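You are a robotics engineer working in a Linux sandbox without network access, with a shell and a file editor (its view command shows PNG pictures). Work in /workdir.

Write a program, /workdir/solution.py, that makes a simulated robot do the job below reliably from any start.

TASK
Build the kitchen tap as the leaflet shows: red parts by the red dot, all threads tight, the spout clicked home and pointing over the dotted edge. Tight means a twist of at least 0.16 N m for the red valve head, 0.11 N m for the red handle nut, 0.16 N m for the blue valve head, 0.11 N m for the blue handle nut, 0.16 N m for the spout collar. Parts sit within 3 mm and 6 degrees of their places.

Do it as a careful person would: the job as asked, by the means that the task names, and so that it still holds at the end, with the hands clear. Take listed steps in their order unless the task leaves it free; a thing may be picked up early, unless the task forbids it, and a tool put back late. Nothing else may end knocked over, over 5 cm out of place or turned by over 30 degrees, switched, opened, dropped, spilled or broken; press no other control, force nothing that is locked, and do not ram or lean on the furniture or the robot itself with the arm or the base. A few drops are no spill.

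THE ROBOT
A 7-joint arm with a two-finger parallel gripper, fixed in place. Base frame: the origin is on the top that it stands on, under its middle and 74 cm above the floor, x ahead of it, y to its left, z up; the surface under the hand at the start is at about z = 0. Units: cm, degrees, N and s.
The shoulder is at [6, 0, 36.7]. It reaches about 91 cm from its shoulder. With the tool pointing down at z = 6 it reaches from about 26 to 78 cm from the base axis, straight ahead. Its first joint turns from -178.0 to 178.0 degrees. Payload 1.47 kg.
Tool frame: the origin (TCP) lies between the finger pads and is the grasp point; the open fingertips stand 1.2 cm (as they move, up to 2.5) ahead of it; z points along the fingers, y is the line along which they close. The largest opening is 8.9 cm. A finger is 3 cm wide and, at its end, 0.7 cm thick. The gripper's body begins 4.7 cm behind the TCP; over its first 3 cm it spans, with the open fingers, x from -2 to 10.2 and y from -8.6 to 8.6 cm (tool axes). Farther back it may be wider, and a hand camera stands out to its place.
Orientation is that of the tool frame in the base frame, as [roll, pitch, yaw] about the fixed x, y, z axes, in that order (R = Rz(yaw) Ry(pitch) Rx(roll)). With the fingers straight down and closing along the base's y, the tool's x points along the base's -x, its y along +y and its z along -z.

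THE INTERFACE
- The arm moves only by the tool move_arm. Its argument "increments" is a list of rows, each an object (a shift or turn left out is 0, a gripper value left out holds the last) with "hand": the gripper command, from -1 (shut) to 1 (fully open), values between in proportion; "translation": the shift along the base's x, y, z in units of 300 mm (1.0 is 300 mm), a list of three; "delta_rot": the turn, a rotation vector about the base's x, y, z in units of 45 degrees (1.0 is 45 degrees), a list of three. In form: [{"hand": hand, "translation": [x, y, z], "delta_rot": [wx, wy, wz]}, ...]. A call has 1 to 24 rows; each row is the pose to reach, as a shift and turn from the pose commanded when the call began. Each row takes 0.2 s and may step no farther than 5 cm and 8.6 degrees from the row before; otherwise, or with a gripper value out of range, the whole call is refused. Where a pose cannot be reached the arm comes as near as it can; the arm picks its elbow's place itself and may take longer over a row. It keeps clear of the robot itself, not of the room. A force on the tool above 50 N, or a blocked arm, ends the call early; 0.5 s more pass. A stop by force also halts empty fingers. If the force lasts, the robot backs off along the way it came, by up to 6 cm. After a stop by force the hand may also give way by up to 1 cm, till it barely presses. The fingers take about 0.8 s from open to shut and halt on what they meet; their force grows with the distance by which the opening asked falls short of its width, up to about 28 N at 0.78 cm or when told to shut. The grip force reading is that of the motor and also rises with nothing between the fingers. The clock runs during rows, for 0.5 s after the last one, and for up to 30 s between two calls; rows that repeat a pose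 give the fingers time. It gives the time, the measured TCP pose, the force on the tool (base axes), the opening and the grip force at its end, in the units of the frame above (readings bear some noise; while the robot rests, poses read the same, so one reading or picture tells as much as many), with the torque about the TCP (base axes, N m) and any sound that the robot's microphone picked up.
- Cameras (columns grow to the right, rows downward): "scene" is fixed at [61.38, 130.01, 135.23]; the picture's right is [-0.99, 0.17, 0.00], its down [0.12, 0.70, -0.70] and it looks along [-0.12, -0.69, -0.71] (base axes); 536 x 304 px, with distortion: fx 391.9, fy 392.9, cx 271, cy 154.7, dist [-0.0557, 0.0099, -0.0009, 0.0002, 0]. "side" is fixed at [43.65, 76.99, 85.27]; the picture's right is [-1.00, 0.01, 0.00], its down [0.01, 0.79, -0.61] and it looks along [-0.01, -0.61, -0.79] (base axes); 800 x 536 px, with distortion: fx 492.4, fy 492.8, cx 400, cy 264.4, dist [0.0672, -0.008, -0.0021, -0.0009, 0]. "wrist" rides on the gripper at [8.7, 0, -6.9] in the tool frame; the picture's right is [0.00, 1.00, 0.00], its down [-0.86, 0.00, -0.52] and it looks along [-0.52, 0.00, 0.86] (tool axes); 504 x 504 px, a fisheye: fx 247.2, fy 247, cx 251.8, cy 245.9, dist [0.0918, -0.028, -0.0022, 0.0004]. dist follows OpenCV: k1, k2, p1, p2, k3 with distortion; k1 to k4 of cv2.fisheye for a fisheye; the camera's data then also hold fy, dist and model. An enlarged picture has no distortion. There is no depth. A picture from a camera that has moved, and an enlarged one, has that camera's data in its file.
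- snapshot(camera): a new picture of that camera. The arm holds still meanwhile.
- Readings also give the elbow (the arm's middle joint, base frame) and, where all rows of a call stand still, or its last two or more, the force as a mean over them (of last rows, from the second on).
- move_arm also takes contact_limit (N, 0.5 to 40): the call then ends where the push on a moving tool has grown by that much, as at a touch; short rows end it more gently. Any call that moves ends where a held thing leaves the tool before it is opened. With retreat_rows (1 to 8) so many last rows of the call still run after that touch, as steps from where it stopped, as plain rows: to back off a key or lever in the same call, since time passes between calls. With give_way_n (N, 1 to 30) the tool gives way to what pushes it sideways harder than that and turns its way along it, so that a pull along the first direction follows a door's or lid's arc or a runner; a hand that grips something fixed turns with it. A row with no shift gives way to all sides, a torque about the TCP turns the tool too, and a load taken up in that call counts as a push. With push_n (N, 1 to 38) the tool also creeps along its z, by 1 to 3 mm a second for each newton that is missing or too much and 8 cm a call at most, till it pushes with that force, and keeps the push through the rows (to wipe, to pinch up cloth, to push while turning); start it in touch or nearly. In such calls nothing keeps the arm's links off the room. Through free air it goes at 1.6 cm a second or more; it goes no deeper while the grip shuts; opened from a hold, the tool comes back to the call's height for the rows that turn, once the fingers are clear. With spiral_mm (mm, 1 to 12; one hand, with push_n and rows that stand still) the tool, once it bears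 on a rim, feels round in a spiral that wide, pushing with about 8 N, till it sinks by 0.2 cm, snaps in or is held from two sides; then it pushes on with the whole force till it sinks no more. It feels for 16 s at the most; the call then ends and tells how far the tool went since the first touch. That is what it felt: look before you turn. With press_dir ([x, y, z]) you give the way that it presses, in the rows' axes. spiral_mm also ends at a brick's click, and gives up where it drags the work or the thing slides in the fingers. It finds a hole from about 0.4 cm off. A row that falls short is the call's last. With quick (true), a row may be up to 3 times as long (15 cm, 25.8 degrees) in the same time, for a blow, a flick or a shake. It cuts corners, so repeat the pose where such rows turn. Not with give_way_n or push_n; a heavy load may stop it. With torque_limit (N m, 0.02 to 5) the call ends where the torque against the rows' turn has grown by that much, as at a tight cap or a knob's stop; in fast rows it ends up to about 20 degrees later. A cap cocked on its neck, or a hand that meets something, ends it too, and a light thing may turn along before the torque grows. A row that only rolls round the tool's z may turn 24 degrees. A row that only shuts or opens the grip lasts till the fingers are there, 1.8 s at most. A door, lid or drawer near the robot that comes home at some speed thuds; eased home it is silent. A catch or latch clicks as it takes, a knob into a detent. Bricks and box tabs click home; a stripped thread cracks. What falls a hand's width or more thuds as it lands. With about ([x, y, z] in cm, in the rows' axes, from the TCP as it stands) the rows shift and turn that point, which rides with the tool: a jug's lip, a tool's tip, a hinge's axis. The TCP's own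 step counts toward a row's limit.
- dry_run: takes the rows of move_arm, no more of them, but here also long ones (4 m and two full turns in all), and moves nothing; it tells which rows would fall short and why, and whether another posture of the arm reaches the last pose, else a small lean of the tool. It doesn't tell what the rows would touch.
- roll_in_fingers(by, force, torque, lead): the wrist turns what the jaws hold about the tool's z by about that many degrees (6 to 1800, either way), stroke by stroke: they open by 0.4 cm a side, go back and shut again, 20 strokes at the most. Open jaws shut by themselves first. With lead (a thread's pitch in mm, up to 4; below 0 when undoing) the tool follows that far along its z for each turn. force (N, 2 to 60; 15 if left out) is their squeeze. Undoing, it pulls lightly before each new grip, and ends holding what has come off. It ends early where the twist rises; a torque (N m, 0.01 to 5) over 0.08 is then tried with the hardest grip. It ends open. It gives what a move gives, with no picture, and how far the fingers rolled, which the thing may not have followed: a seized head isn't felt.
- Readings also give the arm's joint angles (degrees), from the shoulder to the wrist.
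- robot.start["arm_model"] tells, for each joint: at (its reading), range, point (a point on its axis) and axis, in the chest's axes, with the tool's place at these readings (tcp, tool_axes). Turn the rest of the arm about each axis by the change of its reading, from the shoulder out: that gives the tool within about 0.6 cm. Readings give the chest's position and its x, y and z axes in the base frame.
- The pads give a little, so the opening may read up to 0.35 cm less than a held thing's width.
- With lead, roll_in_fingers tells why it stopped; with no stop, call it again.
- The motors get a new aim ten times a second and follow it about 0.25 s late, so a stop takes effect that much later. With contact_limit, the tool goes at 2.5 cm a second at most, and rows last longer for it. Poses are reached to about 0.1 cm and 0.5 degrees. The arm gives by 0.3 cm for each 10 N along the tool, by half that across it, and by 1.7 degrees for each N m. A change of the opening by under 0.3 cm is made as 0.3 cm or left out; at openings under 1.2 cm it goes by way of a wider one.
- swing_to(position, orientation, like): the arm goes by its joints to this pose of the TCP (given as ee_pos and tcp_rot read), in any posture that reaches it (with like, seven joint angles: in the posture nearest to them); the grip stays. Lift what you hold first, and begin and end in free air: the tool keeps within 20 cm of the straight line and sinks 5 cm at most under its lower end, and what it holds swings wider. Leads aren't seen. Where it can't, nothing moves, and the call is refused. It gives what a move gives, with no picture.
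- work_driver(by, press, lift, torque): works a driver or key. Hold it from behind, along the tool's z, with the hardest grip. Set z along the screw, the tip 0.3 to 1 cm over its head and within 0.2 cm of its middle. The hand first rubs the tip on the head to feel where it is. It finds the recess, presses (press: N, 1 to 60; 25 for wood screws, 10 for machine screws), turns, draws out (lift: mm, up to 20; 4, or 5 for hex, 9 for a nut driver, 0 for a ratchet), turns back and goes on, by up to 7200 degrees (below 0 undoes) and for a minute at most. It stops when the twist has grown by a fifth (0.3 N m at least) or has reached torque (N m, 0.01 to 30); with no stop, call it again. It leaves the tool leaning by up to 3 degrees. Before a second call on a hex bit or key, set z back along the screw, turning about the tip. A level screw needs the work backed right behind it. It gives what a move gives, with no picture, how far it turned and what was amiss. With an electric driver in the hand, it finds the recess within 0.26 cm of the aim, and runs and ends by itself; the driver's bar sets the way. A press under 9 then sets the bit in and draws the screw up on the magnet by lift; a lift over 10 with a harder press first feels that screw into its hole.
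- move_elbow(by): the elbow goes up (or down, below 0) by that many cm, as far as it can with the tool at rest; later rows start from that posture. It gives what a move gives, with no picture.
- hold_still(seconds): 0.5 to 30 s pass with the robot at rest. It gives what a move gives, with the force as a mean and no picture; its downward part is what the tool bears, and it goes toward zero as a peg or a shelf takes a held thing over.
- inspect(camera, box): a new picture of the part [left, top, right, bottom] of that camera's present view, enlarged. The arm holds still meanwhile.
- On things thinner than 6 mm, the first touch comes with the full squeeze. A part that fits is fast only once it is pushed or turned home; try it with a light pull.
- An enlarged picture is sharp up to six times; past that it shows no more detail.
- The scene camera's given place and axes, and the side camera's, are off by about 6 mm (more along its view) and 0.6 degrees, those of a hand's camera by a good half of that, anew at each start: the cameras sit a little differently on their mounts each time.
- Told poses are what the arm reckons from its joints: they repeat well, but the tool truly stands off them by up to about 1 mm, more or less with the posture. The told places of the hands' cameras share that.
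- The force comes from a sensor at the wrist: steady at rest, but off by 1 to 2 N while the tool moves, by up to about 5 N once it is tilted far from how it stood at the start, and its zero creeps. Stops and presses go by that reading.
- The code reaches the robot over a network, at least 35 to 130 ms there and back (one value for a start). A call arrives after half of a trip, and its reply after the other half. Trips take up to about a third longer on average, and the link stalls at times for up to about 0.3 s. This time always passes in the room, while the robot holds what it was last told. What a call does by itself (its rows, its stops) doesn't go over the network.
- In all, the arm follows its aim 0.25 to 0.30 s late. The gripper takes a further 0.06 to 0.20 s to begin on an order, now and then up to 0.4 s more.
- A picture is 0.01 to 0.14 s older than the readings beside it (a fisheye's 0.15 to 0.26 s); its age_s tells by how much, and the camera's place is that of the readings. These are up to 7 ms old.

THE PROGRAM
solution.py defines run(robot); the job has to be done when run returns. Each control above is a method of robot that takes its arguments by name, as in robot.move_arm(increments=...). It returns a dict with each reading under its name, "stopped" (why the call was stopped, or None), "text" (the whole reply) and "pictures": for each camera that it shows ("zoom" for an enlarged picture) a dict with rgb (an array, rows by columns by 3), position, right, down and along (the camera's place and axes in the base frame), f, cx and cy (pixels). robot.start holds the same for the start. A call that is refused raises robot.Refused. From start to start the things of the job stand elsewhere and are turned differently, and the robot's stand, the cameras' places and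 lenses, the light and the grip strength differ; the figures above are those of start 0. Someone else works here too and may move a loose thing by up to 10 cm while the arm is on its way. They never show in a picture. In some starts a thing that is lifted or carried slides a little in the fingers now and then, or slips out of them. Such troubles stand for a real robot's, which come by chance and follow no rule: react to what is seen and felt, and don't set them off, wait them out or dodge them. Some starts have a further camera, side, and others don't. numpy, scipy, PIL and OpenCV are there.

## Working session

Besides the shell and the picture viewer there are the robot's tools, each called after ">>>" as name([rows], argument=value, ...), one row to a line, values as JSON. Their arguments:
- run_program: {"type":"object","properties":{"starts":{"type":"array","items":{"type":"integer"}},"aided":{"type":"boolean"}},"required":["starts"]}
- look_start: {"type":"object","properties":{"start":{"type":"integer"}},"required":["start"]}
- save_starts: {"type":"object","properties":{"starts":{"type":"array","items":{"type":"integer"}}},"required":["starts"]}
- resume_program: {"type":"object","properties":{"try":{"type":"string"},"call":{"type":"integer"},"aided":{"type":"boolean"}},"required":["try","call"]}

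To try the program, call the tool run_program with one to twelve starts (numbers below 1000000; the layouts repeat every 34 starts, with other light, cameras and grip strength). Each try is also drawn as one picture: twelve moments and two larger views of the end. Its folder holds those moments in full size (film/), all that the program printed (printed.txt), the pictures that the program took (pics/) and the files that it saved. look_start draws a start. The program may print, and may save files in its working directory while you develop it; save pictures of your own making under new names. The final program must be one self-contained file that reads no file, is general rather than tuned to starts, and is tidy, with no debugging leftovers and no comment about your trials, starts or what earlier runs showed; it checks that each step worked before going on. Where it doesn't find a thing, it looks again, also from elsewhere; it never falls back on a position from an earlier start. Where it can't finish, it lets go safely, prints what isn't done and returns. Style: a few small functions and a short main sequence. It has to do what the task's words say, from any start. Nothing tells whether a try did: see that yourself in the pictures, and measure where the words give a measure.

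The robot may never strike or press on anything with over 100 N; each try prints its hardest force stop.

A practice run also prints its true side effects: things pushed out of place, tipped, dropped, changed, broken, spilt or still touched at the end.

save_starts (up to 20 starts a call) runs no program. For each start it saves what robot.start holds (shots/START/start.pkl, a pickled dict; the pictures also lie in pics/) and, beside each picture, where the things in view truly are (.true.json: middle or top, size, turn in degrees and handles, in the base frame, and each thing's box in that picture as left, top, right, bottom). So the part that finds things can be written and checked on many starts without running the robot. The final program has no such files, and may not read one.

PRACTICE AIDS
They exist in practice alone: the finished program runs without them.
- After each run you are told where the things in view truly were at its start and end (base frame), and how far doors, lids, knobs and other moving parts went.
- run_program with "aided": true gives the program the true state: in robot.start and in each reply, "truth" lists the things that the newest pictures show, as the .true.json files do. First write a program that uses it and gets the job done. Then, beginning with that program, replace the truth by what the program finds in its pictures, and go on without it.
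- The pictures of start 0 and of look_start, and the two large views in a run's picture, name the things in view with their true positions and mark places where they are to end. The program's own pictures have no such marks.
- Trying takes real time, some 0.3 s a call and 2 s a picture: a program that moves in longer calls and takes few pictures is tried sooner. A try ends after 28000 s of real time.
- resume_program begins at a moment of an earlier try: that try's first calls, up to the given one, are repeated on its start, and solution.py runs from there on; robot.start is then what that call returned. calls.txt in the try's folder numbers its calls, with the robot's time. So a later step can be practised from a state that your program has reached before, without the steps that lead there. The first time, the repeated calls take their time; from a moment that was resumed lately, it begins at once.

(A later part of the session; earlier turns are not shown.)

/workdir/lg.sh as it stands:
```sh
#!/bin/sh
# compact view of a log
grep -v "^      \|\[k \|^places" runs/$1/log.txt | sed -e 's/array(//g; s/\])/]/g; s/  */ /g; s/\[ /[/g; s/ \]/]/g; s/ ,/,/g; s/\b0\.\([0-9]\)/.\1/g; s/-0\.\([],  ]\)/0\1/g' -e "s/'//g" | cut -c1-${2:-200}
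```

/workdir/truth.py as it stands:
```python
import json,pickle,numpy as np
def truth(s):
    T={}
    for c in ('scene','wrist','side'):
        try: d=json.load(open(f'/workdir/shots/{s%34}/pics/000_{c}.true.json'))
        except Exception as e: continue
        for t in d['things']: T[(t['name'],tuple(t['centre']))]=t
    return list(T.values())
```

```bash
cd /workdir; cat src/p3* src/p4*
```

```text
# ---------------------------------------------------------------- seeing

BINS = 8
FAINT = 0.04


class View:
    """An enlarged wrist picture, with what the matching needs of it."""

    def __init__(self, picture, distance, mount, hand=()):
        self.told = shift(picture["position"])
        self.told[:3, :3] = np.array([picture["right"], picture["down"], picture["along"]]).T
        self.pose, self.rgb = self.told @ mount, picture["rgb"]
        self.f, self.centre = picture["f"], np.array([picture["cx"], picture["cy"]])
        self.pixel, self.clear = distance / self.f, np.ones(self.rgb.shape[:2], np.uint8)
        for *centre, radius in hand:
            ring = carry(aligned(shift(centre), self.eye - centre) @ turn(Z, np.arange(0, 360, 30)), X[None] * radius)[:, 0]
            if local(self.pose, ring)[:, 2].min() > 1:
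                cv2.fillConvexPoly(self.clear, np.int32(self.project(ring)), 0)

    @property
    def eye(self):
        return place_of(self.pose)

    def project(self, points):
        seen = local(self.pose, points)
        return seen[..., :2] / np.maximum(seen[..., 2:], 1e-3) * self.f + self.centre

    def shows(self, points, margin=2):
        """Which of the points lie in the picture, and not behind the hand."""
        pixels = self.project(points)
        inside = np.clip(pixels, margin, np.array(self.rgb.shape[1::-1]) - 1 - margin)
        return (inside == pixels).all(-1) & (self.clear[inside[..., 1].astype(int), inside[..., 0].astype(int)] > 0)

    def logs(self, zoom=1.0):
        small = cv2.resize(self.rgb, None, fx=zoom, fy=zoom, interpolation=cv2.INTER_AREA)
        return np.log(blur(np.float32(small), 0.7 if self.pixel / zoom > 0.04 else 1.2) + 8)

    def packed_logs(self):
        return np.int16(self.logs() * 4096)

    def sample(self, points):
        pixels = np.float32(self.project(points))
        return cv2.remap(self.packed_logs, pixels, None, cv2.INTER_LINEAR, borderMode=cv2.BORDER_REPLICATE) / 4096

    def coarse(self):
        """The zoom of a coarse copy, and its maps: edges by direction, then the colours."""
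        zoom = min(1.0, self.pixel / 0.07)
        logs = self.logs(zoom)
        down, right = np.gradient(logs, axis=(0, 1))
        slopes = [norm(right * np.cos(a) + down * np.sin(a)) for a in np.arange(BINS) * np.float32(np.pi / BINS)]
        maps = [saturate(slopes[k] - slopes[k - BINS // 2]) for k in range(BINS)]
        maps = [blur(cv2.dilate(m, np.ones((2, 2)), anchor=(0, 0)) + cv2.dilate(m, np.ones((2, 2))), 0.7) / 2
                for m in maps] + colours(logs)
        return zoom, np.uint8(np.array(maps) * 255)


def blur(image, width):
    return cv2.GaussianBlur(image, (0, 0), width)


def saturate(slope):
    slope = np.maximum(slope, 0)
    return slope / (slope + FAINT)


def colours(logs):
    """How much each pixel is brass (which may glare), red, blue or none of them."""
    warm, yellow = logs[..., 0] - logs[..., 1], logs[..., 1] - logs[..., 2]
    brass, red, blue, glare = (np.clip(share, 0, 1) for share in (
        (yellow - 0.5 * warm - 0.33) / 0.2, (warm - 0.8 * yellow - 0.17) / 0.15, (-warm - yellow - 0.25) / 0.3,
        (logs[..., 1] - 5.3) / 0.15))
    return [np.maximum(brass, 0.8 * glare), red, blue, 1 - np.maximum(np.maximum(brass / 2, red), blue)]


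def edges_in(view, shape, pose, span):
    """For the shape's outline at this pose: how far off the picture's edges lie, and how clear they are."""
    points, across, weights = shape.outline(local(pose, view.eye))
    points, across = carry(pose, points), across @ pose[:3, :3].T
    shown = view.shows(points, 4)
    points, across, weights = points[shown], across[shown], weights[shown]
    if len(points) == 0:
        return points, across, weights, weights, weights
    count = int(span / view.pixel) + 2
    steps = np.arange(-count, count + 1) * view.pixel
    lines = points[:, None] + across[:, None] * steps[:, None]
    along = np.cross(across, unit(view.eye - points))[:, None] * view.pixel
    before, after = view.sample(lines - along), view.sample(lines + along)
    slope = norm(np.gradient(before + after, axis=1)) / 2
    clear = saturate(slope - norm(after - before) / 2)
    peak = (slope >= np.roll(slope, 1, 1)) & (slope >= np.roll(slope, -1, 1))
    best = (peak * clear * np.exp(-(steps / (span + view.pixel)) ** 2))[:, 1:-1].argmax(1) + 1
    rows = np.arange(len(best))
    low, top, high = slope[rows, best - 1], slope[rows, best], slope[rows, best + 1]
    offsets = steps[best] + view.pixel * np.clip((high - low) / (2 * (2 * top - low - high) + 1e-9), -1, 1)
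    return points, across, weights, offsets, clear[rows, best] * peak[rows, best]


def fit(shape, pose, views, spans=(0.2, 0.12, 0.08, 0.05), slack=(2, 2, 2, 30, 30, 30), calibrate=False):
    """Moves the pose, by about its slack at most, till the outline lies on the pictures' edges.

    Gives the pose and how well it fits, from 0 to 1. To calibrate, the camera's mount is moved as well.
    """
    slack = np.array([*slack, *np.array([0.3, 0.3, 0.3, 0.4, 0.4, 0.4]) * (1 if calibrate else 1e-6)])
    stiffness, moved = np.diag((0.02 / slack) ** 2), np.zeros(12)
    for span in spans:
        rows = []
        for view in views:
            points, across, weights, offsets, clear = edges_in(view, shape, pose, span)
            swing, sway = (np.radians(np.cross(points - c, across)) for c in (place_of(pose), view.eye))
            axes, noise = view.pose[:3, :3], np.hypot(span / 3, view.pixel / 2)
            rows.append(np.column_stack([across, swing, -across @ axes, -sway @ axes, offsets,
                                         weights * clear * (0.02 / noise) ** 2 * 10, np.full(len(clear), noise)]))
        rows = np.vstack(rows)
        effect, (offsets, weights, noise), step = rows[:, :12], rows[:, 12:].T, np.zeros(12)
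        for _ in range(5):
            trust = effect.T * weights / (1 + ((offsets - effect @ step) / noise) ** 2)
            step = np.linalg.solve(trust @ effect + stiffness, trust @ offsets - stiffness @ moved)
        pose, moved = shift(step[:3]) @ turned(pose, step[3:6]), moved + step
        for view in views if calibrate else ():
            view.pose = view.pose @ shift(step[6:9]) @ turn(step[9:])
    return pose, mean_of_best([agreement(view, shape, pose) for view in views])


def agreement(view, shape, pose):
    """How well one picture bears out the shape at this pose: its edges in all directions, and its colours."""
    _, across, weights, offsets, clear = edges_in(view, shape, pose, 0.03)
    if weights.sum() < 1:
        return np.nan
    matched = weights * clear * np.exp(-(offsets / np.hypot(0.05, view.pixel)) ** 2)
    across = unit(across @ view.pose[:3, :2])
    wanted = (across.T * weights) @ across + np.eye(2) * weights.sum() / 100
    edges = np.linalg.eigvals(np.linalg.solve(wanted, (across.T * matched) @ across)).real.min()
    spots, colour = shape.visible_spots(local(pose, view.eye))
    shown = view.shows(carry(pose, spots))
    if not shown.any():
        return edges
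    shares = np.array(colours(view.sample(carry(pose, spots[shown])[None])[0]))
    return edges * (0.3 + 0.7 * min(shares[c, colour[shown] == c].mean() for c in set(colour[shown])))


def mean_of_best(scores):
    """The mean over the better views: in some of them something may be in the way."""
    scores = sorted((score for score in scores if not np.isnan(score)), reverse=True)
    return float(np.mean(scores[:np.clip(len(scores) - 1, 2, 3)])) if scores else 0.0


@functools.lru_cache(maxsize=4000)
def template(shape, polar, azimuth):
    """Twice twenty points of the outline, for two directions, and twelve coloured spots, as seen from this direction."""
    eye = axis_of(turn(Z, azimuth) @ turn(Y, max(polar, 2))) * 40
    points, across, weights = shape.outline(eye)
    sideways = (across @ turn(Z, azimuth)[:3, 1]) ** 2
    chosen = np.hstack([np.searchsorted(np.cumsum(share), (np.arange(20) + 0.5) / 20 * share.sum())
                        for share in (weights * (0.02 + sideways), weights * (1.02 - sideways))])
    spots, colour = shape.visible_spots(eye)
    if len(spots) == 0:
        spots, colour = np.zeros((1, 3)), np.array([PLAIN])
    picked = np.linspace(0, len(spots) - 1, 12).round().astype(int)
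    return np.vstack([points[chosen], spots[picked]]), across[chosen], colour[picked]


def coarse_scores(view, shape, poses, offsets):
    """How well each pose, shifted by each offset, lies on the picture's edges and colours."""
    toward = unit(np.einsum("nij,ni->nj", poses[:, :3, :3], view.eye - place_of(poses)))
    azimuth = heading(toward)
    if shape.round_about_z:
        poses, azimuth = poses @ turn(Z, azimuth), azimuth * 0
    keys = zip(np.round(angle_between(toward, Z) / 4) * 4, np.round(azimuth / 15) * 15)
    points, across, colour = (np.array(column) for column in zip(*(template(shape, *key) for key in keys)))
    points = carry(poses, points)
    pixels = view.project(points)
    across = view.project(points[:, :40] + 0.01 * across @ np.swapaxes(poses[:, :3, :3], 1, 2)) - pixels[:, :40]
    layer = np.hstack([np.round(heading(across) / 180 * BINS).astype(int) % BINS, BINS + colour])
    zoom, maps = view.coarse
    middle = points.mean((0, 1))
    strides = [1, maps.shape[2]]
    slides = np.int32(np.round((view.project(middle + offsets) - view.project(middle)) * zoom) @ strides)
    cells = np.clip(np.round((pixels + 0.5) * zoom - 0.5), 0, np.array(maps.shape[:0:-1]) - 1) @ strides
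    values = maps.take(np.int32(layer * maps[0].size + cells)[..., None] + slides, mode="clip")
    upright, level, tint = (part.sum(1, np.uint16) / (255 * part.shape[1]) for part in np.split(values, [20, 40], 1))
    return np.minimum(upright, level) * (0.3 + 0.7 * tint)


def search(shape, poses, offsets, views, count=3):
    """The few best of the poses, each at its best offset, with their coarse scores."""
    scores = np.sort([coarse_scores(view, shape, poses, offsets) for view in views], 0)
    scores = scores[int(len(views) > 2):].mean(0)
    best = np.argsort(-scores.max(1))[:count]
    return [(shift(offsets[scores[k].argmax()]) @ poses[k], scores[k].max()) for k in best]


# ---------------------------------------------------------------- finding things

MAP_CELL, MAP_SIZE = 0.25, 560
ON_TABLE = (2, 2, 0.001, 0.001, 0.001, 5)


def top_view(view, image, frame):
    """The picture as a map of the frame's x-y plane, and which cells of the map it shows."""
    plane = inverse(view.pose) @ frame @ shift(-FLAT * MAP_CELL * MAP_SIZE / 2)
    lens = np.array([[view.f, 0, view.centre[0]], [0, view.f, view.centre[1]], [0, 0, 1]])
    matrix = lens @ (plane[:3, [0, 1, 3]] * [MAP_CELL, MAP_CELL, 1])
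    image, shown = (cv2.warpPerspective(source, matrix, (MAP_SIZE, MAP_SIZE), flags=cv2.WARP_INVERSE_MAP | 1)
                    for source in (image, cv2.erode(np.float32(view.clear), np.ones((9, 9)))))
    cells = np.arange(MAP_SIZE)
    ahead = matrix[2, 0] * cells + matrix[2, 1] * cells[:, None] + matrix[2, 2] > 0
    return image, (shown > 0.99) & ahead


def mosaic(views, measure, frame):
    """The mean of a measure of the pictures, as a map; nearer views count for more."""
    total, count = np.zeros((2, MAP_SIZE, MAP_SIZE), np.float32)
    for view in views:
        image, shown = top_view(view, measure(view), frame)
        total, count = total + image * shown / view.pixel, count + shown / view.pixel
    return np.float32(total / np.maximum(count, 1e-6))


def peaks(values, apart, count, least=0.0):
    """The places of a map's highest peaks."""
    size = 2 * int(apart / MAP_CELL) + 1
    rows, columns = np.nonzero((values == cv2.dilate(values, np.ones((size, size)))) & (values > least))
    best = np.argsort(-values[rows, columns])[:count]
    return np.column_stack([(np.column_stack([columns[best], rows[best]]) - MAP_SIZE / 2) * MAP_CELL, best * 0])


def cell_of(place):
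    return tuple(np.clip(np.round(place[..., 1::-1] / MAP_CELL + MAP_SIZE / 2), 0, MAP_SIZE - 1).astype(int).T)


def tints(view):
    logs = view.logs()
    return logs[..., 0] - logs[..., 1], logs[..., 1] - logs[..., 2]


def darker_wood(view):
    warm, yellow = tints(view)
    return np.clip((warm - 0.7 * yellow + 0.06) / 0.16, 0, 1) * np.clip(warm / 0.1 - 1, 0, 1)


def paper(view):
    warm, yellow = tints(view)
    return np.clip((0.6 - abs(warm + yellow)) / 0.4, 0, 1.3) * np.clip(view.logs()[..., 1] - 3.5, 0, 1)


def blue_cloth(view):
    return colours(view.logs())[BLUE]


def unrest(view):
    """High where edges run in all directions, which wood grain and shadows do not."""
    down, right = np.gradient(np.log(blur(np.float32(view.rgb), 0.1 / view.pixel) + 50), axis=(0, 1))
    xx, yy, xy = ((a * b).sum(-1) for a, b in ((right, right), (down, down), (right, down)))
    scale = 1 / (xx + yy + (0.7 * view.pixel) ** 2)
    xx, yy, xy = (blur(product * scale, 0.8 / view.pixel) for product in (xx, yy, xy))
    return np.sqrt(np.maximum(xx + yy - np.hypot(xx - yy, 2 * xy), 0))


def tap_in(view):
    """The body's pose by its red and its blue dot, and how well it fits."""
    frame = shift([*view.eye[:2], DECK])
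    logs, shown = top_view(view, view.logs(), frame)
    warm, yellow = logs[..., 0] - logs[..., 1], logs[..., 1] - logs[..., 2]
    shown = cv2.erode(np.uint8(shown), np.ones((9, 9)))
    reds, blues = (peaks((blur(tint, 1.5) - blur(tint, 5)) * shown, 2, 12, 0.01) + [*view.eye[:2], 0]
                   for tint in (warm - 0.5 * yellow, -warm - yellow))
    results = [(None, 0)]
    for red, blue in itertools.product(reds, blues):
        if abs(norm(red - blue) - 2 * DOT[0]) < 1.2:
            pose = shift((red + blue) / 2) @ turn(Z, heading(red - blue)) @ shift(-Y * DOT[1])
            pose, score = fit(SHAPES["deck"], pose, [view], (0.8, 0.4, 0.2), ON_TABLE)
            results.append((pose, score * view.shows(carry(pose, SHAPES["deck"].edges[:, :3])).mean()))
    return max(results, key=lambda result: result[1])


def patches(values, frame, half, count):
    """Poses of the rectangles of this half size that stand out most from what lies before and beside them."""
    cells = grid(*[np.arange(-120, 121) * MAP_CELL] * 2, [0]).reshape(241, 241, 3).swapaxes(0, 1)
    best, spins = np.zeros((2, MAP_SIZE, MAP_SIZE), np.float32)
    for spin in range(-30, 31, 2):
        own = local(turn(Z, spin), cells)[..., :2]
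        beyond = (abs(own) - half).max(-1)
        inner, outer = (beyond < 0) & (beyond > -2.5), (beyond > 0) & (beyond < 2.5) & (own[..., 1] > -half[1])
        score = cv2.filter2D(values, -1, np.float32(inner / inner.sum() - outer / outer.sum()))
        best, spins = np.maximum(best, score), np.where(score > best, spin, spins)
    return [frame @ shift(place) @ turn(Z, spins[cell_of(place)]) for place in peaks(best, 20, count, 0.2)]


def rise_of(name, tilt):
    """How far a part's middle lies over its lowest point."""
    return max(r * np.sin(np.radians(tilt)) - z * np.cos(np.radians(tilt)) for r, z, *_ in SHAPES[name].profile)


def resting(name, floors):
    """The ways in which a part may stand, lean or lie over the origin, on floors of these heights."""
    poses = []
    for tilt, floor in itertools.product(KINDS[name].tilts, floors):
        rise = floor + rise_of(name, tilt)
        step = 360 if tilt % 180 == 0 else 15 if rise_of(name, 0) > rise_of(name, 90) else 45
        for bearing, spin in itertools.product(range(0, 360, step), range(0, 90, 10 if name == "handle" else 90)):
            poses.append(shift(Z * rise) @ turn(Z, bearing) @ turn(Y, tilt) @ turn(Z, spin))
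    return np.array(poses)


def refine(shape, pose, views, reach, swing):
    """The best pose within this reach and swing of the given one, and how well it fits."""
    spins = grid(*[np.linspace(-swing, swing, 5)] * 2, [0] if shape.round_about_z else [-swing / 2, 0, swing / 2])
    offsets = grid(*[np.linspace(-reach, reach, 9)] * 3)
    found = search(shape, pose @ turn(spins), offsets[norm(offsets) <= reach * 1.1], views, 1)
    return fit(shape, found[0][0], views, (0.15, 0.08, 0.05))


def views_of(points, views, count=3):
    """The sharpest few of the views that show the points, one from each viewpoint."""
    chosen = []
    for view in sorted(views, key=lambda view: norm(view.eye - points[0]) / view.f):
        if view.shows(points).mean() > 0.85 and all(norm(view.eye - other.eye) > 3 for other in chosen):
            chosen.append(view)
    return chosen[:count]


def recognise(place, names, floors, views, reach=2.2):
    """Which of the named parts may lie at about this place."""
    guesses = []
    for name in names:
        poses = shift(place * FLAT) @ resting(name, floors)
        guesses += [Thing(name, *guess) for guess in search(SHAPES[name], poses, disc(reach, 0.16), views, 2)]
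    guesses.sort(key=lambda guess: -evidence(guess, 0.3))
    return [Thing(guess.name, *refine(SHAPES[guess.name], guess.pose, views, 0.5, 8))
            for guess in guesses[:4] if guess.score > 0.42]


def evidence(thing, by_chance=0.1):
    """A large outline is less likely than a small one to fit by chance, and flat parts seldom lie on their side."""
    size = norm(SHAPES[thing.name].walls[:, [2, 6]]).max()
    unusual = tilt_of(thing.pose) > 60 and thing.kind is not HEAD
    return (thing.score * (0.8 if unusual else 1) - by_chance) * np.sqrt(size)


def overlap(thing, obstacles):
    balls = thing.balls()
    return (distances(obstacles, balls[:, :3]) < 0.4 * balls[:, 3]).any()


def spout_in(views, boards):
    """The spout, standing in its block on one of the boards."""
    stems = []
    for board, offset in itertools.product(boards, grid(*[np.arange(-12, 13, 3)] * 2, [-SHAPES["spout"].foot])):
        pose = board @ shift(offset)
        near = views_of(place_of(pose) + np.outer([-9, -4, 1, 6], Z), views, 4)
        stems += [(*search(SHAPES["stem"], pose[None], disc(2.1, 0.15), near, 1)[0], near)] if len(near) > 1 else []
    found = [spout_at(pose, 0.75, near) for pose, _, near in sorted(stems, key=lambda stem: -stem[1])[:16]]
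    return max(found, key=lambda thing: thing.score, default=None)


def spout_at(pose, reach, views):
    (pose, _), = search(SHAPES["spout"], pose @ turn(Z, np.arange(0, 360, 3)), disc(reach, 0.15), views, 1)
    return Thing("spout", *fit(SHAPES["spout"], pose, views, (0.5, 0.3, 0.15, 0.08, 0.05), (1, 1, 0.05, 2, 2, 10)))


STAND = [box(shift([-0.5, 4.25, 5]), (13.5, 17.25, 5)), cylinder(shift(X * 6), 7, 10, 40),
         cylinder(shift([-10, 17, 0]), 5, 10, 100)]


class Bench:
    """What is known of the table: the tap, the fixtures round it, and the parts."""

    def __init__(self, tap):
        self.tap, self.boards, self.rails, self.loose, self.fitted = tap, [], [], [], []
        self.floors = [box(tap @ shift([0, 1.14, DECK / 2]), (13.5, 6, DECK / 2))]
        self.fixtures, self.surveys = list(STAND), 0
        for side in (BLUE_SIDE, MIDDLE, RED_SIDE):
            self.fixtures += [cylinder(self.socket(side), 1.45, DECK, 7), cylinder(self.socket(side), 1.15, 7, MOUTH)]

    def socket(self, side):
        return self.tap @ shift(X * side * SOCKET_PITCH)

    def seat(self, name, side):
        return self.socket(side) @ shift(Z * (KINDS[name].seat - SHAPES[name].foot)) @ turn(Z, 90)

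    def obstacles(self, without=None):
        things = [thing for thing in self.loose + self.fitted if thing is not without]
        return self.floors + self.rails + self.fixtures + obstacles_of(things)

    def wanted(self):
        """How many of each part are not yet on the tap."""
        return collections.Counter(name for name, _ in LEAFLET[len(self.fitted):])

    def floor_heights(self, points):
        heights = np.zeros(len(points))
        for pose, half, _ in self.floors + self.rails:
            over = (abs(local(pose, points)) < half)[:, :2].all(1)
            heights[over] = np.maximum(heights[over], pose[2, 3] + half[2])
        return heights

    def recognise(self, place, views, reach=2.2):
        floors = set(self.floor_heights(place + disc(3.5, 0.5)).round(1))
        floors |= {2.0} if floors & {1.2} and not self.rails else set()
        found = recognise(place, self.wanted().keys() - {"spout"}, floors, views, reach)
        solid = self.fixtures + obstacles_of(self.fitted)
        return [thing for thing in found if not overlap(thing, solid)
                and min(abs(thing.pose[2, 3] - rise_of(thing.name, tilt_of(thing.pose)) - floor) for floor in floors) < 0.6]

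    def add_fixtures(self, views):
        """Finds the boards, the leaflet and the spout's block; tells whether all are there."""
        level = self.tap @ shift(Z * BOARD[2])
        boards = [fit(SHAPES["board"], pose, views, (0.4, 0.2, 0.1), ON_TABLE)[0]
                  for pose in patches(mosaic(views, darker_wood, level), level, BOARD[:2], 2)]
        feet = [foot for foot in patches(mosaic(views, paper, self.tap), self.tap, (21, 1.25), 5)
                if local(self.tap, place_of(foot))[1] < 0]
        sheets = [fit(SHAPES["leaflet"], foot @ shift(Y * 1.25), views, (1, 0.5, 0.25, 0.1), ON_TABLE) for foot in feet]
        spout = spout_in(views, boards)
        say('sheets', [(place_of(inverse(self.tap) @ p)[:2], round(s, 2)) for p, s in sheets], 'spout', spout.score)  #D
        sheet, score = max(sheets, key=lambda result: result[1], default=(None, 0))
        if score < 0.18 or len(boards) < 2 or spout is None or spout.score < 0.3:
            return False
        wall = self.tap @ shift([0, local(self.tap, place_of(sheet))[1] - 30, 50])
        block = shift(place_of(spout.pose @ shift(Z * -12)) * FLAT + Z * 3) @ turn(Z, heading(spout.pose[:3, 0]))
        self.boards, self.loose = boards, [spout]
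        self.floors += [box(board @ shift(-Z * BOARD[2] / 2), BOARD * [1, 1, 0.5], 1.5) for board in boards]
        self.fixtures += [box(sheet @ LEAFLET_LEAN @ shift([0, -1, 15]), (21.5, 1.5, 15.5)), box(wall, (100, 10, 50)),
                          box(sheet @ shift([0, -10, 2]), (21.5, 8, 2)), box(block, (2.3, 2.3, 1.7)),
                          box(sheet @ shift([0, -14, 8]), (21.5, 4, 8))]
        return True

    def find_rails(self):
        """Gaskets that lie above a board lie on a rail along it."""
        rails = []
        for board in self.boards:
            places = [local(board, place_of(thing.pose)) for thing in self.loose if thing.name == "gasket"]
            across = [place[1] for place in places if (abs(place[:2]) < BOARD[:2]).all() and place[2] > 0.5]
            rails += [box(board @ shift([0, np.median(across), 0.4]), (11.7, 0.55, 0.4))] if across else []
        return rails

    def restless_places(self, views):
        """Places on the table where something may lie, the likeliest first."""
        level = self.tap @ shift(Z * 1.5)
        interest = mosaic(views, unrest, level) * (blur(mosaic(views, blue_cloth, level), 10) < 0.25)
        cells = grid(np.arange(-56, 56, 0.5), np.arange(-24, 44, 0.5), [0])
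        places = carry(level, cells[np.argsort(-interest[cell_of(cells)])[:len(cells) // 2]])
        return places[(distances(self.fixtures, places) > 0.7) & (distances(self.fixtures, places + Z * 6) > 0)]

    def list_parts(self, views):
        """Works through the restless places till all parts are surely found."""
        places, guesses, sure = self.restless_places(views), [], []
        spout = [thing for thing in self.loose if thing.name == "spout"]
        for count in range(80):
            if len(places) == 0 or (len(sure) == self.wanted().total() and count > 2 * len(sure)):
                break
            near = views_of(places[0] + disc(2.5, 2.5), views)
            guesses += self.recognise(places[0], near) if len(near) > 1 else []
            self.loose = spout + self.likeliest(guesses)
            sure = [thing for thing in self.loose if evidence(thing) > 0.24]
            places = places[(norm(places - places[0]) > 2.3) & (distances(obstacles_of(sure), places) > 0.8)]
        self.rails = self.rails or self.find_rails()
        say('places', count, [(t.name, local(self.tap, place_of(t.pose)).round(1).tolist(), int(tilt_of(t.pose)), round(t.score, 2)) for t in self.loose])  #D
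        self.guesses = guesses  #D

    def likeliest(self, guesses):
        """The best of the guesses that go together, no more of a kind than the leaflet has."""
        wanted, chosen = self.wanted(), []
        for guess in sorted(guesses, key=lambda guess: -evidence(guess)):
            if wanted[guess.name] > 0 and evidence(guess) > 0.1 and not any(
                    overlap(guess, other.obstacles()) for other in chosen if norm(place_of(guess.pose - other.pose)) < 6):
                wanted[guess.name] -= 1
                chosen.append(guess)
        return chosen
```

```bash
cd /workdir; ./lg.sh 015_start0 220 | grep -A14 "== collar\|== gasket 0"; echo ......; ./lg.sh 015_start12 220 | tail -40
```

```text
== gasket 0 clock 270.4 real 698
 examined gasket [29.7 15.55 1.86] [(gasket, .48, 3, .35), (gasket, .45, 4, .38), (red nut, .3, 166, .23), (collar, .14, 28, .38)]
 bedded 3.56 [0. 0. -.02] .48 .44
 last look [47.13 23.27 2.21] moved [-.03 0. .04] .61 hold [0 0. 2.24] tool [47.25 29.48 4.46 .45 -.09 .42] True
 gripped 2.93 16.2 off [-.01 .03 -.2] F [-.3 -.3 -.6]
 in hand ([-.01, -.06, .08], [-.5, -.09, 0.], .53) ([-.03, -.06, .1], [-1.89, -.24, 0.], .53) ([-.09, -.05, .17], [-1.03, -.77, .01], .54)
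 peck [0. 0.] height 7.15 off [.02 .02] F [-1.2 3.5 7.7]
 felt gasket 7.08 off [.01 .02] open 2.67
== gasket 1 clock 329.6 real 827
== collar 0 clock 329.6 real 827
 examined collar [-29.48 -9.99 .74] [(collar, .41, 1, .33), (collar, .32, 173, .56), (shroud, .19, 13, 2.7), (shroud, .16, 6, 2.72)]
 bedded 1.14 [0 .01 -.01] .41 .42
TROUBLE there is no room to take the collar
 short None out of reach, approached as far as the arm can: row 1 (row 1: the arm cant take that pose from this posture; short by 1.1 cm and .0 degrees)
 examined collar [-29.29 -9.82 .95] [(collar, .42, 2, .06), (collar, .32, 173, .26), (shroud, .22, 27, 2.88), (shroud, .18, 27, 2.73)]
 bedded 2.65 [-.02 -.01 .01] .42 .4
 last look [22.98 -36.12 .94] moved [.01 0 .03] .61 hold [0. 0. 1.71] tool [39.91 -64.82 2.65 -.11 -.06 4.79] True
 gripped 3.68 27.8 off [.08 .08 .04] F [.5 -.1 -.4]
 in hand ([-.04, -.06, -.07], [-.02, 0., 0], .62) ([-.05, -.06, -.06], [.05, -.07, 0.], .63) ([-.05, -.06, -.05], [-.02, -.08, 0], .62)
 peck [0. 0.] height 8.25 off [.05 .04] F [-3.7 1. 8.6]
 rolled -.65 5.45 [.1 -.7 -.7] [-13.6, 146.4] fingers rolled: 1050.0 strokes: 7
 rolled -.79 5.51 [-.1 -.2 -.4] [-3.1, -.4] fingers rolled: 268.0 strokes: 4 stopped: the twist at the wrist rose to the torque asked for
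 felt collar 7.4 off [-.03 .01] open .0
== blue head -1 clock 502.0 real 1149
......
 gripped 2.29 27.8 off [.04 .01 -.01] F [.3 .3 -.1]
 in hand ([0., -.01, -.01], [-.04, .45, 0.], .51) ([.01, -.01, -.01], [-.11, .51, 0.], .52) ([-.02, -.01, .02], [-.04, .59, 0], .52)
 peck [0. 0.] height 13.81 off [.03 .03] F [-2.1 -2.3 7.6]
 rolled -.34 3.48 [.2 -.1 -.3] [32.8, 159.6] fingers rolled: 1070.0 strokes: 7
 rolled -.7 3.48 [.1 .3 -.2] [32.3, 159.1] fingers rolled: 1080.0 strokes: 7
 rolled -.67 3.48 [-.1 .5 -.2] [18.1, .8] fingers rolled: 11.0 strokes: 2 stopped: the twist at the wrist rose to the torque asked for
 felt blue nut 13.05 off [.01 .03] open .0
== red nut 1 clock 949.0 real 1760
== spout 0 clock 949.0 real 1760
 examined spout [-38.28 -1.17 14.69] [(spout, .45, 1, .15)]
 bedded 1.51 [.02 -.01 -.06] .45 .31
 last look [33.34 -8.38 14.71] moved [0 -.02 .02] .18 hold [0 0 2.02] tool [28.54 -17.09 16.73 .75 -1.47 16.92] True
 gripped 1.77 28.0 off [.06 .06 -.09] F [0. 0. .2]
 in hand ([-.03, .01, -.01], [-.41, -1.26, -.02], .21) ([-.25, .02, .23], [-.37, .66, -3.83], .19) ([-.38, .01, .7], [-.02, -15.38, -.09], .32)
 peck [0. 0.] height 5.98 off [.04 .03] F [.2 .2 -1.7]
 before push [32.21 30.04 6.24] [-.1 .3 -1.8]
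 push [32.22 29.99 5.98] [-.1 .2 -1.7] [-.03, -.02, .0] 
 push [32.21 29.95 5.85] [.2 .3 -1.7] [-.06, .02, -.01] 
 push [32.23 30.01 5.6] [0. .4 -1.7] [-.07, -.01, -.02] 
 push [32.23 30. 5.48] [.1 .3 -1.6] [-.06, .02, -.01] 
 push [32.27 29.99 5.21] [-.1 .1 -1.5] [-.03, -.01, .0] 
 push [32.25 29.95 5.05] [0. .4 -1.5] [-.07, .0, -.01] 
 push [32.23 29.94 4.85] [0. .2 -1.6] [-.03, .0, -.01] 
 push [32.19 30. 4.61] [.2 .4 -1.8] [-.08, .02, -.02] 
 push [32.24 29.98 4.43] [-.4 .3 -1.5] [-.05, -.05, -.01] 
 push [32.25 29.99 4.3] [-.2 .3 -1.5] [-.06, -.02, -.01] 
 push [32.24 29.97 4.] [.2 .3 -1.7] [-.04, .02, -.01] 
 push [32.26 29.98 3.83] [.1 .2 -1.7] [-.04, .01, -.01] 
 push [32.28 29.99 3.65] [.3 .3 -1.8] [-.07, .03, -.01] 
 push [32.3 30.03 3.6] [-.3 .5 1.6] [-.06, -.03, -.01] 
 pull [32.23 30.01 3.6] [-.2 .6 .3] 
 pull [32.21 29.93 3.75] [.1 .3 -1.8] 
 pull [32.23 29.96 3.84] [0. .3 -1.6] 
 pull [32.23 29.96 4.03] [-.1 .1 -1.5] 
 pull [32.22 29.95 4.19] [-.1 .4 -1.8] 
 pull [32.22 29.93 4.36] [-.1 .1 -1.7] 
 pull [32.15 30.02 4.47] [-.2 .2 -1.9] 
 pull [32.16 30.02 4.64] [-.1 .4 -1.9] 
 in hand ([.01, -.01, .01], [.21, 1.48, .14], .21) ([.16, -.01, -.66], [-.28, 3.66, 2.94], .23) ([-.56, 0, 1.56], [-.41, -25.67, .03], .38)
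== end clock 1020.9 real 1835
```

```bash
cd /workdir; ls runs/015_start0 runs/015_start0/film; grep -n "\[k " runs/015_start0/log.txt | tail -8; cat dbg.py dev.py dv.py mont.py; tail -32 runs/015_start0/calls.txt | cut -c1-200
```

```text
runs/015_start0:
calls.txt
film
film.png
k
log.txt
pics
printed.txt
solution.py
st
survey1.pkl
survey2.pkl

runs/015_start0/film:
00_0s.png
01_37s.png
02_100s.png
03_131s.png
04_185s.png
05_259s.png
06_362s.png
07_577s.png
08_825s.png
09_964s.png
10_1174s.png
11_1350s.png
185:   [k 51 ]
188:   [k 53 ]
191:   [k 54 ]
194:   [k 55 ]
205:   [k 57 ]
208:   [k 58 ]
211:   [k 59 ]
237:   [k 60 ]
"development logging; lines that use it are stripped from the final program"
import re,os,sys,time,pickle,numpy as np,cv2
np.set_printoptions(precision=2,suppress=True,linewidth=250,legacy='1.25')
LIVE='/runs/' in os.getcwd(); T0=time.time(); clock=[0]; count=[0]
LIMIT=[float(v) for v in open('/workdir/limit.txt').read().split()]; troubles=[0]
def say(*x):
    x=[round(float(v),2) if isinstance(v,(float,np.floating)) else v for v in x]
    if LIVE:
        with open('log.txt','a') as f: print(*x,file=f)
        if x[0]=='TROUBLE': troubles[0]+=1
        if time.time()-T0>LIMIT[0] or troubles[0]>=LIMIT[1]: raise RuntimeError('dev limit')
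    elif os.environ.get('SAY'): print(*x)
def extra(r): return ' '.join(l for l in r['text'].split('\n') if not re.match(r'(clock|ee_pos|tcp_rot|force|torque|opening|grasp_force|joint|elbow|chest|mean|stopped in)',l))[:200]
def draw(view,shape,pose,size=300):
    im=(255*(view.rgb[...,::-1]/255.)**.8).astype(np.uint8); k=size/im.shape[1]; im=cv2.resize(im,(size,size),interpolation=cv2.INTER_AREA)
    p=shape.outline((view.eye-pose[:3,3])@pose[:3,:3])[0]
    for u in (view.project(p[::3]@pose[:3,:3].T+pose[:3,3])+.5)*k-.5:
        if abs(u).max()<3000: cv2.circle(im,(int(u[0]*16),int(u[1]*16)),9,(0,255,0),-1,cv2.LINE_AA,4)
    return im
def keep(views,thing,tag=''):
    if not LIVE: return
    SH=sys._getframe(1).f_globals['SHAPES']; os.makedirs('k',exist_ok=True)
    for v in views:
        im=draw(v,SH[thing.name],thing.pose); cv2.putText(im,f'{count[0]} {tag} {thing.name} {thing.score:.2f}',(2,12),0,.45,(0,0,255)); cv2.imwrite(f'k/{count[0]:03d}.jpg',im)
        pickle.dump(dict(name=thing.name,pose=thing.pose,tag=tag,v=dict(pose=v.pose,f=v.f,centre=v.centre,pixel=v.pixel,jpg=cv2.imencode('.png',v.rgb)[1],clear=np.packbits(v.clear))),open(f'k/{count[0]:03d}.pkl','wb')); count[0]+=1
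    say('   [k',count[0]-1,']')
def keep_views(views,bench):
    if LIVE: pickle.dump((bench.tap,[dict(pose=v.pose,f=v.f,centre=v.centre,pixel=v.pixel,jpg=cv2.imencode('.png',v.rgb)[1],clear=np.packbits(v.clear)) for v in views]),open(f'survey{bench.surveys}.pkl','wb'))
def state(arm,bench,tag):
    "what a resumed run needs"
    say('==',tag,'clock',arm.reply['clock'],'real',int(time.time()-T0))
    if LIVE:
        os.makedirs('st',exist_ok=True); d=dict(bench.__dict__); d.pop('guesses',0)
        for k in('loose','fitted'): d[k]=[t.__dict__ for t in d[k]]
        pickle.dump(dict(bench=d,mount=arm.mount,aim=arm.aim,asked=arm.asked,clock=arm.reply['clock']),open(f"st/{arm.reply['clock']:07.1f}.pkl",'wb'))
"resuming a development run from a saved state"
import os,glob,pickle,re,numpy as np
def resume(robot,G):
    clock=robot.start['clock']
    if clock<0.5: return None,None
    start=re.search(r'start(\d+)',os.getcwd()).group(1)
    files=sorted(glob.glob(f'/workdir/runs/*_start{start}/st/{clock:07.1f}.pkl'))
    d=pickle.load(open(files[-1],'rb'))
    pics=robot.snapshot(camera='wrist')['pictures']; r=dict(robot.start); r['pictures']=pics; robot.start=r
    arm=G['Arm'](robot); arm.mount,arm.aim,arm.asked=d['mount'],d['aim'],d['asked']
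    b=G['Bench'](d['bench']['tap']); b.__dict__.update(d['bench'])
    for k in('loose','fitted'): setattr(b,k,[G['Thing'](**t) for t in d['bench'][k]])
    return arm,b
def skip(k):
    import json
    start=re.search(r'start(\d+)',os.getcwd()).group(1)
    return k in json.load(open('/workdir/skip.json')).get(start,[])
"dev helpers"
import sys,glob,re,pickle,time; sys.path.insert(0,'/workdir')
from tap import *
from mont import mont
from truth import truth
np.set_printoptions(precision=2,suppress=True,linewidth=190)
KIND={'chrome rosette':'rosette','fibre gasket':'gasket','valve plunger':'plunger','chrome shroud':'shroud','cross handle':'handle','red valve head':'red head','blue valve head':'blue head','red handle nut':'red nut','blue handle nut':'blue nut','spout collar':'collar'}
def dataset(s): return pickle.load(open(glob.glob(f'/workdir/runs/00[68]_start{s}/views.pkl')[0],'rb'))
STARTS=[0,1,2,4,5,7,10,11,13,14,16,18,23,25,27,31]
def mk(v,mount=np.eye(4),z=1.0):
    A=np.array([v['right'],v['down'],v['along']]).T; d=A@[(252-v['cx'])/v['f'],(252-v['cy'])/v['f'],1]
    hand=()
    if 'R' in v:
        P=shift(v['p']); P[:3,:3]=v['R']; b=hand_balls(8.9); b=b[b[:,2]>-7]; hand=np.column_stack([carry(P,b[:,:3]),b[:,3]])
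    return View(v,(z-v['position'][2])/d[2],mount,hand)
def overlay(view,items,crop=None,size=400,gamma=.7):
    im=(255*(view.rgb[...,::-1]/255.)**gamma).astype(np.uint8); o=np.zeros(2); k=size/im.shape[1]
    if crop is not None:
        c=view.project(np.array(crop[0],float)); h=crop[1]/local(view.pose,np.array(crop[0],float))[2]*view.f; k=size/(2*h); o=c-h
    im=cv2.warpAffine(im,np.array([[k,0,-o[0]*k],[0,k,-o[1]*k]]),(size,size),flags=cv2.INTER_CUBIC)
    for sh,pose in items:
        sh=SHAPES[sh] if isinstance(sh,str) else sh
        p,_,w=sh.outline(local(pose,view.eye))
        for u in (view.project(carry(pose,p[::2]))-o)*k:
            if abs(u).max()<3000: cv2.circle(im,(int(u[0]*16),int(u[1]*16)),10,(0,255,0),-1,cv2.LINE_AA,4)
    return im
def tpose(t): return shift(t['centre'])@turn(Z,t['yaw'])@turn(Y,t['tilt'])
def mount(s):
    x=np.load(f'/workdir/cal{s}.npy'); return shift(x[:3])@turn(np.degrees(x[3:6]))
def parfit(make,x0,views,spans,free=None):
    "make(x)->(shape,pose); fits x by edges"
    x=np.array(x0,float); logs=[v.logs() for v in views]
    from scipy.spatial import cKDTree
    for span in spans:
        sh,pose=make(x); J=[];r=[];W=[]
        alt=[make(x+0.02*np.eye(len(x))[k]) for k in range(len(x))]
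        for v,L in zip(views,logs):
            p,a,w,o,c=edges_in(v,sh,pose,span)
            if len(p)==0: continue
            cols=[]
            for s2,p2 in alt:
                q=carry(p2,s2.outline(local(p2,v.eye))[0]); d,i=cKDTree(q).query(p)
                cols.append(np.clip(((q[i]-p)*a).sum(1)/0.02,-2,2)*(d<.15))
            J.append(np.array(cols).T); r.append(o); W.append(w*c)
        J=np.vstack(J);r=np.hstack(r);W=np.hstack(W); st=np.zeros(len(x))
        for _ in range(5):
            T=J.T*W/(1+((r-J@st)/(span/3))**2); st=np.linalg.solve(T@J+.02*np.eye(len(x)),T@r)
        x+=st
    return x
def loadpic(f,M=np.eye(4),z=3):
    import json
    j=json.load(open(f[:-4]+'.json')); j['rgb']=cv2.imread(f)[...,::-1].copy(); j['position']=np.array(j['position']); return mk(j,M,z)
def devarm(robot,M):
    if 'wrist' not in (robot.start.get('pictures') or {}):
        r=robot.hold_still(seconds=.5); r['pictures']=robot.snapshot(camera='wrist')['pictures']; robot.start=r
    a=Arm(robot); a.mount=M; return a
_log=None
def say(*x):
    global _log
    if _log is None: _log=open('log.txt','w')
    print(*x,file=_log,flush=True)
def extra(r): return ' '.join(l for l in r['text'].split('\n') if not re.match(r'(clock|ee_pos|tcp_rot|force|torque|opening|grasp_force|joint|elbow|chest|mean|stopped in)',l))[:300]
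def shapefit(make,x0,groups,spans):
    "groups: [(pose,views)], all poses fitted along with the shape's figures"
    from scipy.spatial import cKDTree
    x=np.array(x0,float); poses=[g[0] for g in groups]; n=len(x)
    for span in spans:
        sh=make(x); alt=[make(x+0.01*np.eye(n)[k]) for k in range(n)]; J=[];r=[];W=[]
        for gi,(_,views) in enumerate(groups):
            pose=poses[gi]
            for v in views:
                p,a,w,o,c=edges_in(v,sh,pose,span)
                if len(p)==0: continue
                B=np.zeros((len(p),n+6*len(groups)))
                for k,s2 in enumerate(alt):
                    q=carry(pose,s2.outline(local(pose,v.eye))[0]); d,i=cKDTree(q).query(p); B[:,k]=np.clip(((q[i]-p)*a).sum(1)/0.01,-2,2)*(d<.04)
                B[:,n+6*gi:n+6*gi+6]=np.hstack([a,np.radians(np.cross(p-place_of(pose),a))*10])
                J.append(B); r.append(o); W.append(w*c)
        J=np.vstack(J);r=np.hstack(r);W=np.hstack(W); st=np.zeros(J.shape[1])
        for _ in range(5):
            T=J.T*W/(1+((r-J@st)/(span/3))**2); st=np.linalg.solve(T@J+.02*np.eye(len(st)),T@r)
        x+=st[:n]; poses=[shift(st[n+6*g:n+6*g+3])@turned(P,10*st[n+6*g+3:n+6*g+6]) for g,P in enumerate(poses)]
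    return x,poses
def profile_view(v,P,h,rmax=2,k=130,gamma=.55,shape=None):
    ax=axis_of(P); e=unit(np.cross(ax,v.eye-place_of(P))); foot=place_of(P)-ax*h/2
    hs=np.arange(-.5,h+.5,1/k); rs=np.arange(-rmax,rmax,1/k)
    im=cv2.remap(v.rgb,np.float32(v.project(foot+hs[None,:,None]*ax+rs[:,None,None]*e)),None,1); im=(255*(im[...,::-1]/255.)**gamma).astype(np.uint8).copy()
    for a in np.arange(0,h+.5,.5): cv2.putText(im,f'{a:g}',(int((a+.5)*k)-5,24),0,.4,(0,255,255)); cv2.line(im,(int((a+.5)*k),0),(int((a+.5)*k),10),(0,255,255))
    if shape is not None:
        for s in(-1,1): cv2.polylines(im,[np.int32([((p[1]+h/2+.5)*k,(s*p[0]+rmax)*k) for p in shape.profile])],False,(0,255,0))
    return im
def unpack(d):
    v=View.__new__(View); v.pose,v.f,v.centre,v.pixel=d['pose'],d['f'],d['centre'],d['pixel']; v.rgb=cv2.imdecode(d['jpg'],1)
    v.clear=np.unpackbits(d['clear'])[:v.rgb.shape[0]*v.rgb.shape[1]].reshape(v.rgb.shape[:2]); v.told=v.pose; return v
def survey_of(run,n=1):
    T,V=pickle.load(open(f'/workdir/runs/{run}/survey{n}.pkl','rb')); return T,[unpack(d) for d in V]
def kept(run,n):
    d=pickle.load(open(f'/workdir/runs/{run}/k/{n:03d}.pkl','rb')); return Thing(d['name'],d['pose']),unpack(d['v'])
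import sys, cv2, numpy as np
def mont(files, out, cols=2, w=None):
    ims=[cv2.imread(f) if isinstance(f,str) else f for f in files]
    if w: ims=[cv2.resize(i,(w,int(i.shape[0]*w/i.shape[1])),interpolation=cv2.INTER_AREA if w<i.shape[1] else cv2.INTER_CUBIC) for i in ims]
    H=max(i.shape[0] for i in ims);W=max(i.shape[1] for i in ims)
    rows=(len(ims)+cols-1)//cols
    M=np.zeros((rows*H,cols*W,3),np.uint8)
    for k,i in enumerate(ims): M[k//cols*H:k//cols*H+i.shape[0],k%cols*W:k%cols*W+i.shape[1]]=i
    cv2.imwrite(out,M)
if __name__=='__main__':
    mont(sys.argv[4:],sys.argv[1],int(sys.argv[2]),int(sys.argv[3]) or None)
895 1321.3 s move_arm
896 1322.1 s move_arm
897 1322.9 s move_arm
898 1323.7 s move_arm
899 1324.5 s move_arm
900 1325.3 s move_arm
901 1326.2 s move_arm
902 1327.0 s move_arm
903 1327.8 s move_arm
904 1328.6 s move_arm
905 1329.4 s move_arm
906 1330.2 s move_arm
907 1331.0 s move_arm
908 1331.8 s move_arm
909 1332.6 s move_arm
910 1333.5 s move_arm
911 1334.2 s move_arm
912 1335.1 s move_arm
913 1335.9 s move_arm
914 1336.7 s move_arm
915 1337.5 s move_arm
916 1338.3 s move_arm
917 1339.1 s move_arm
918 1339.9 s move_arm
919 1340.7 s move_arm
920 1341.5 s move_arm
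921 1342.3 s move_arm
922 1342.4 s inspect
923 1343.7 s move_arm
924 1345.6 s move_arm
925 1348.6 s move_arm
926 1349.7 s hold_still
```

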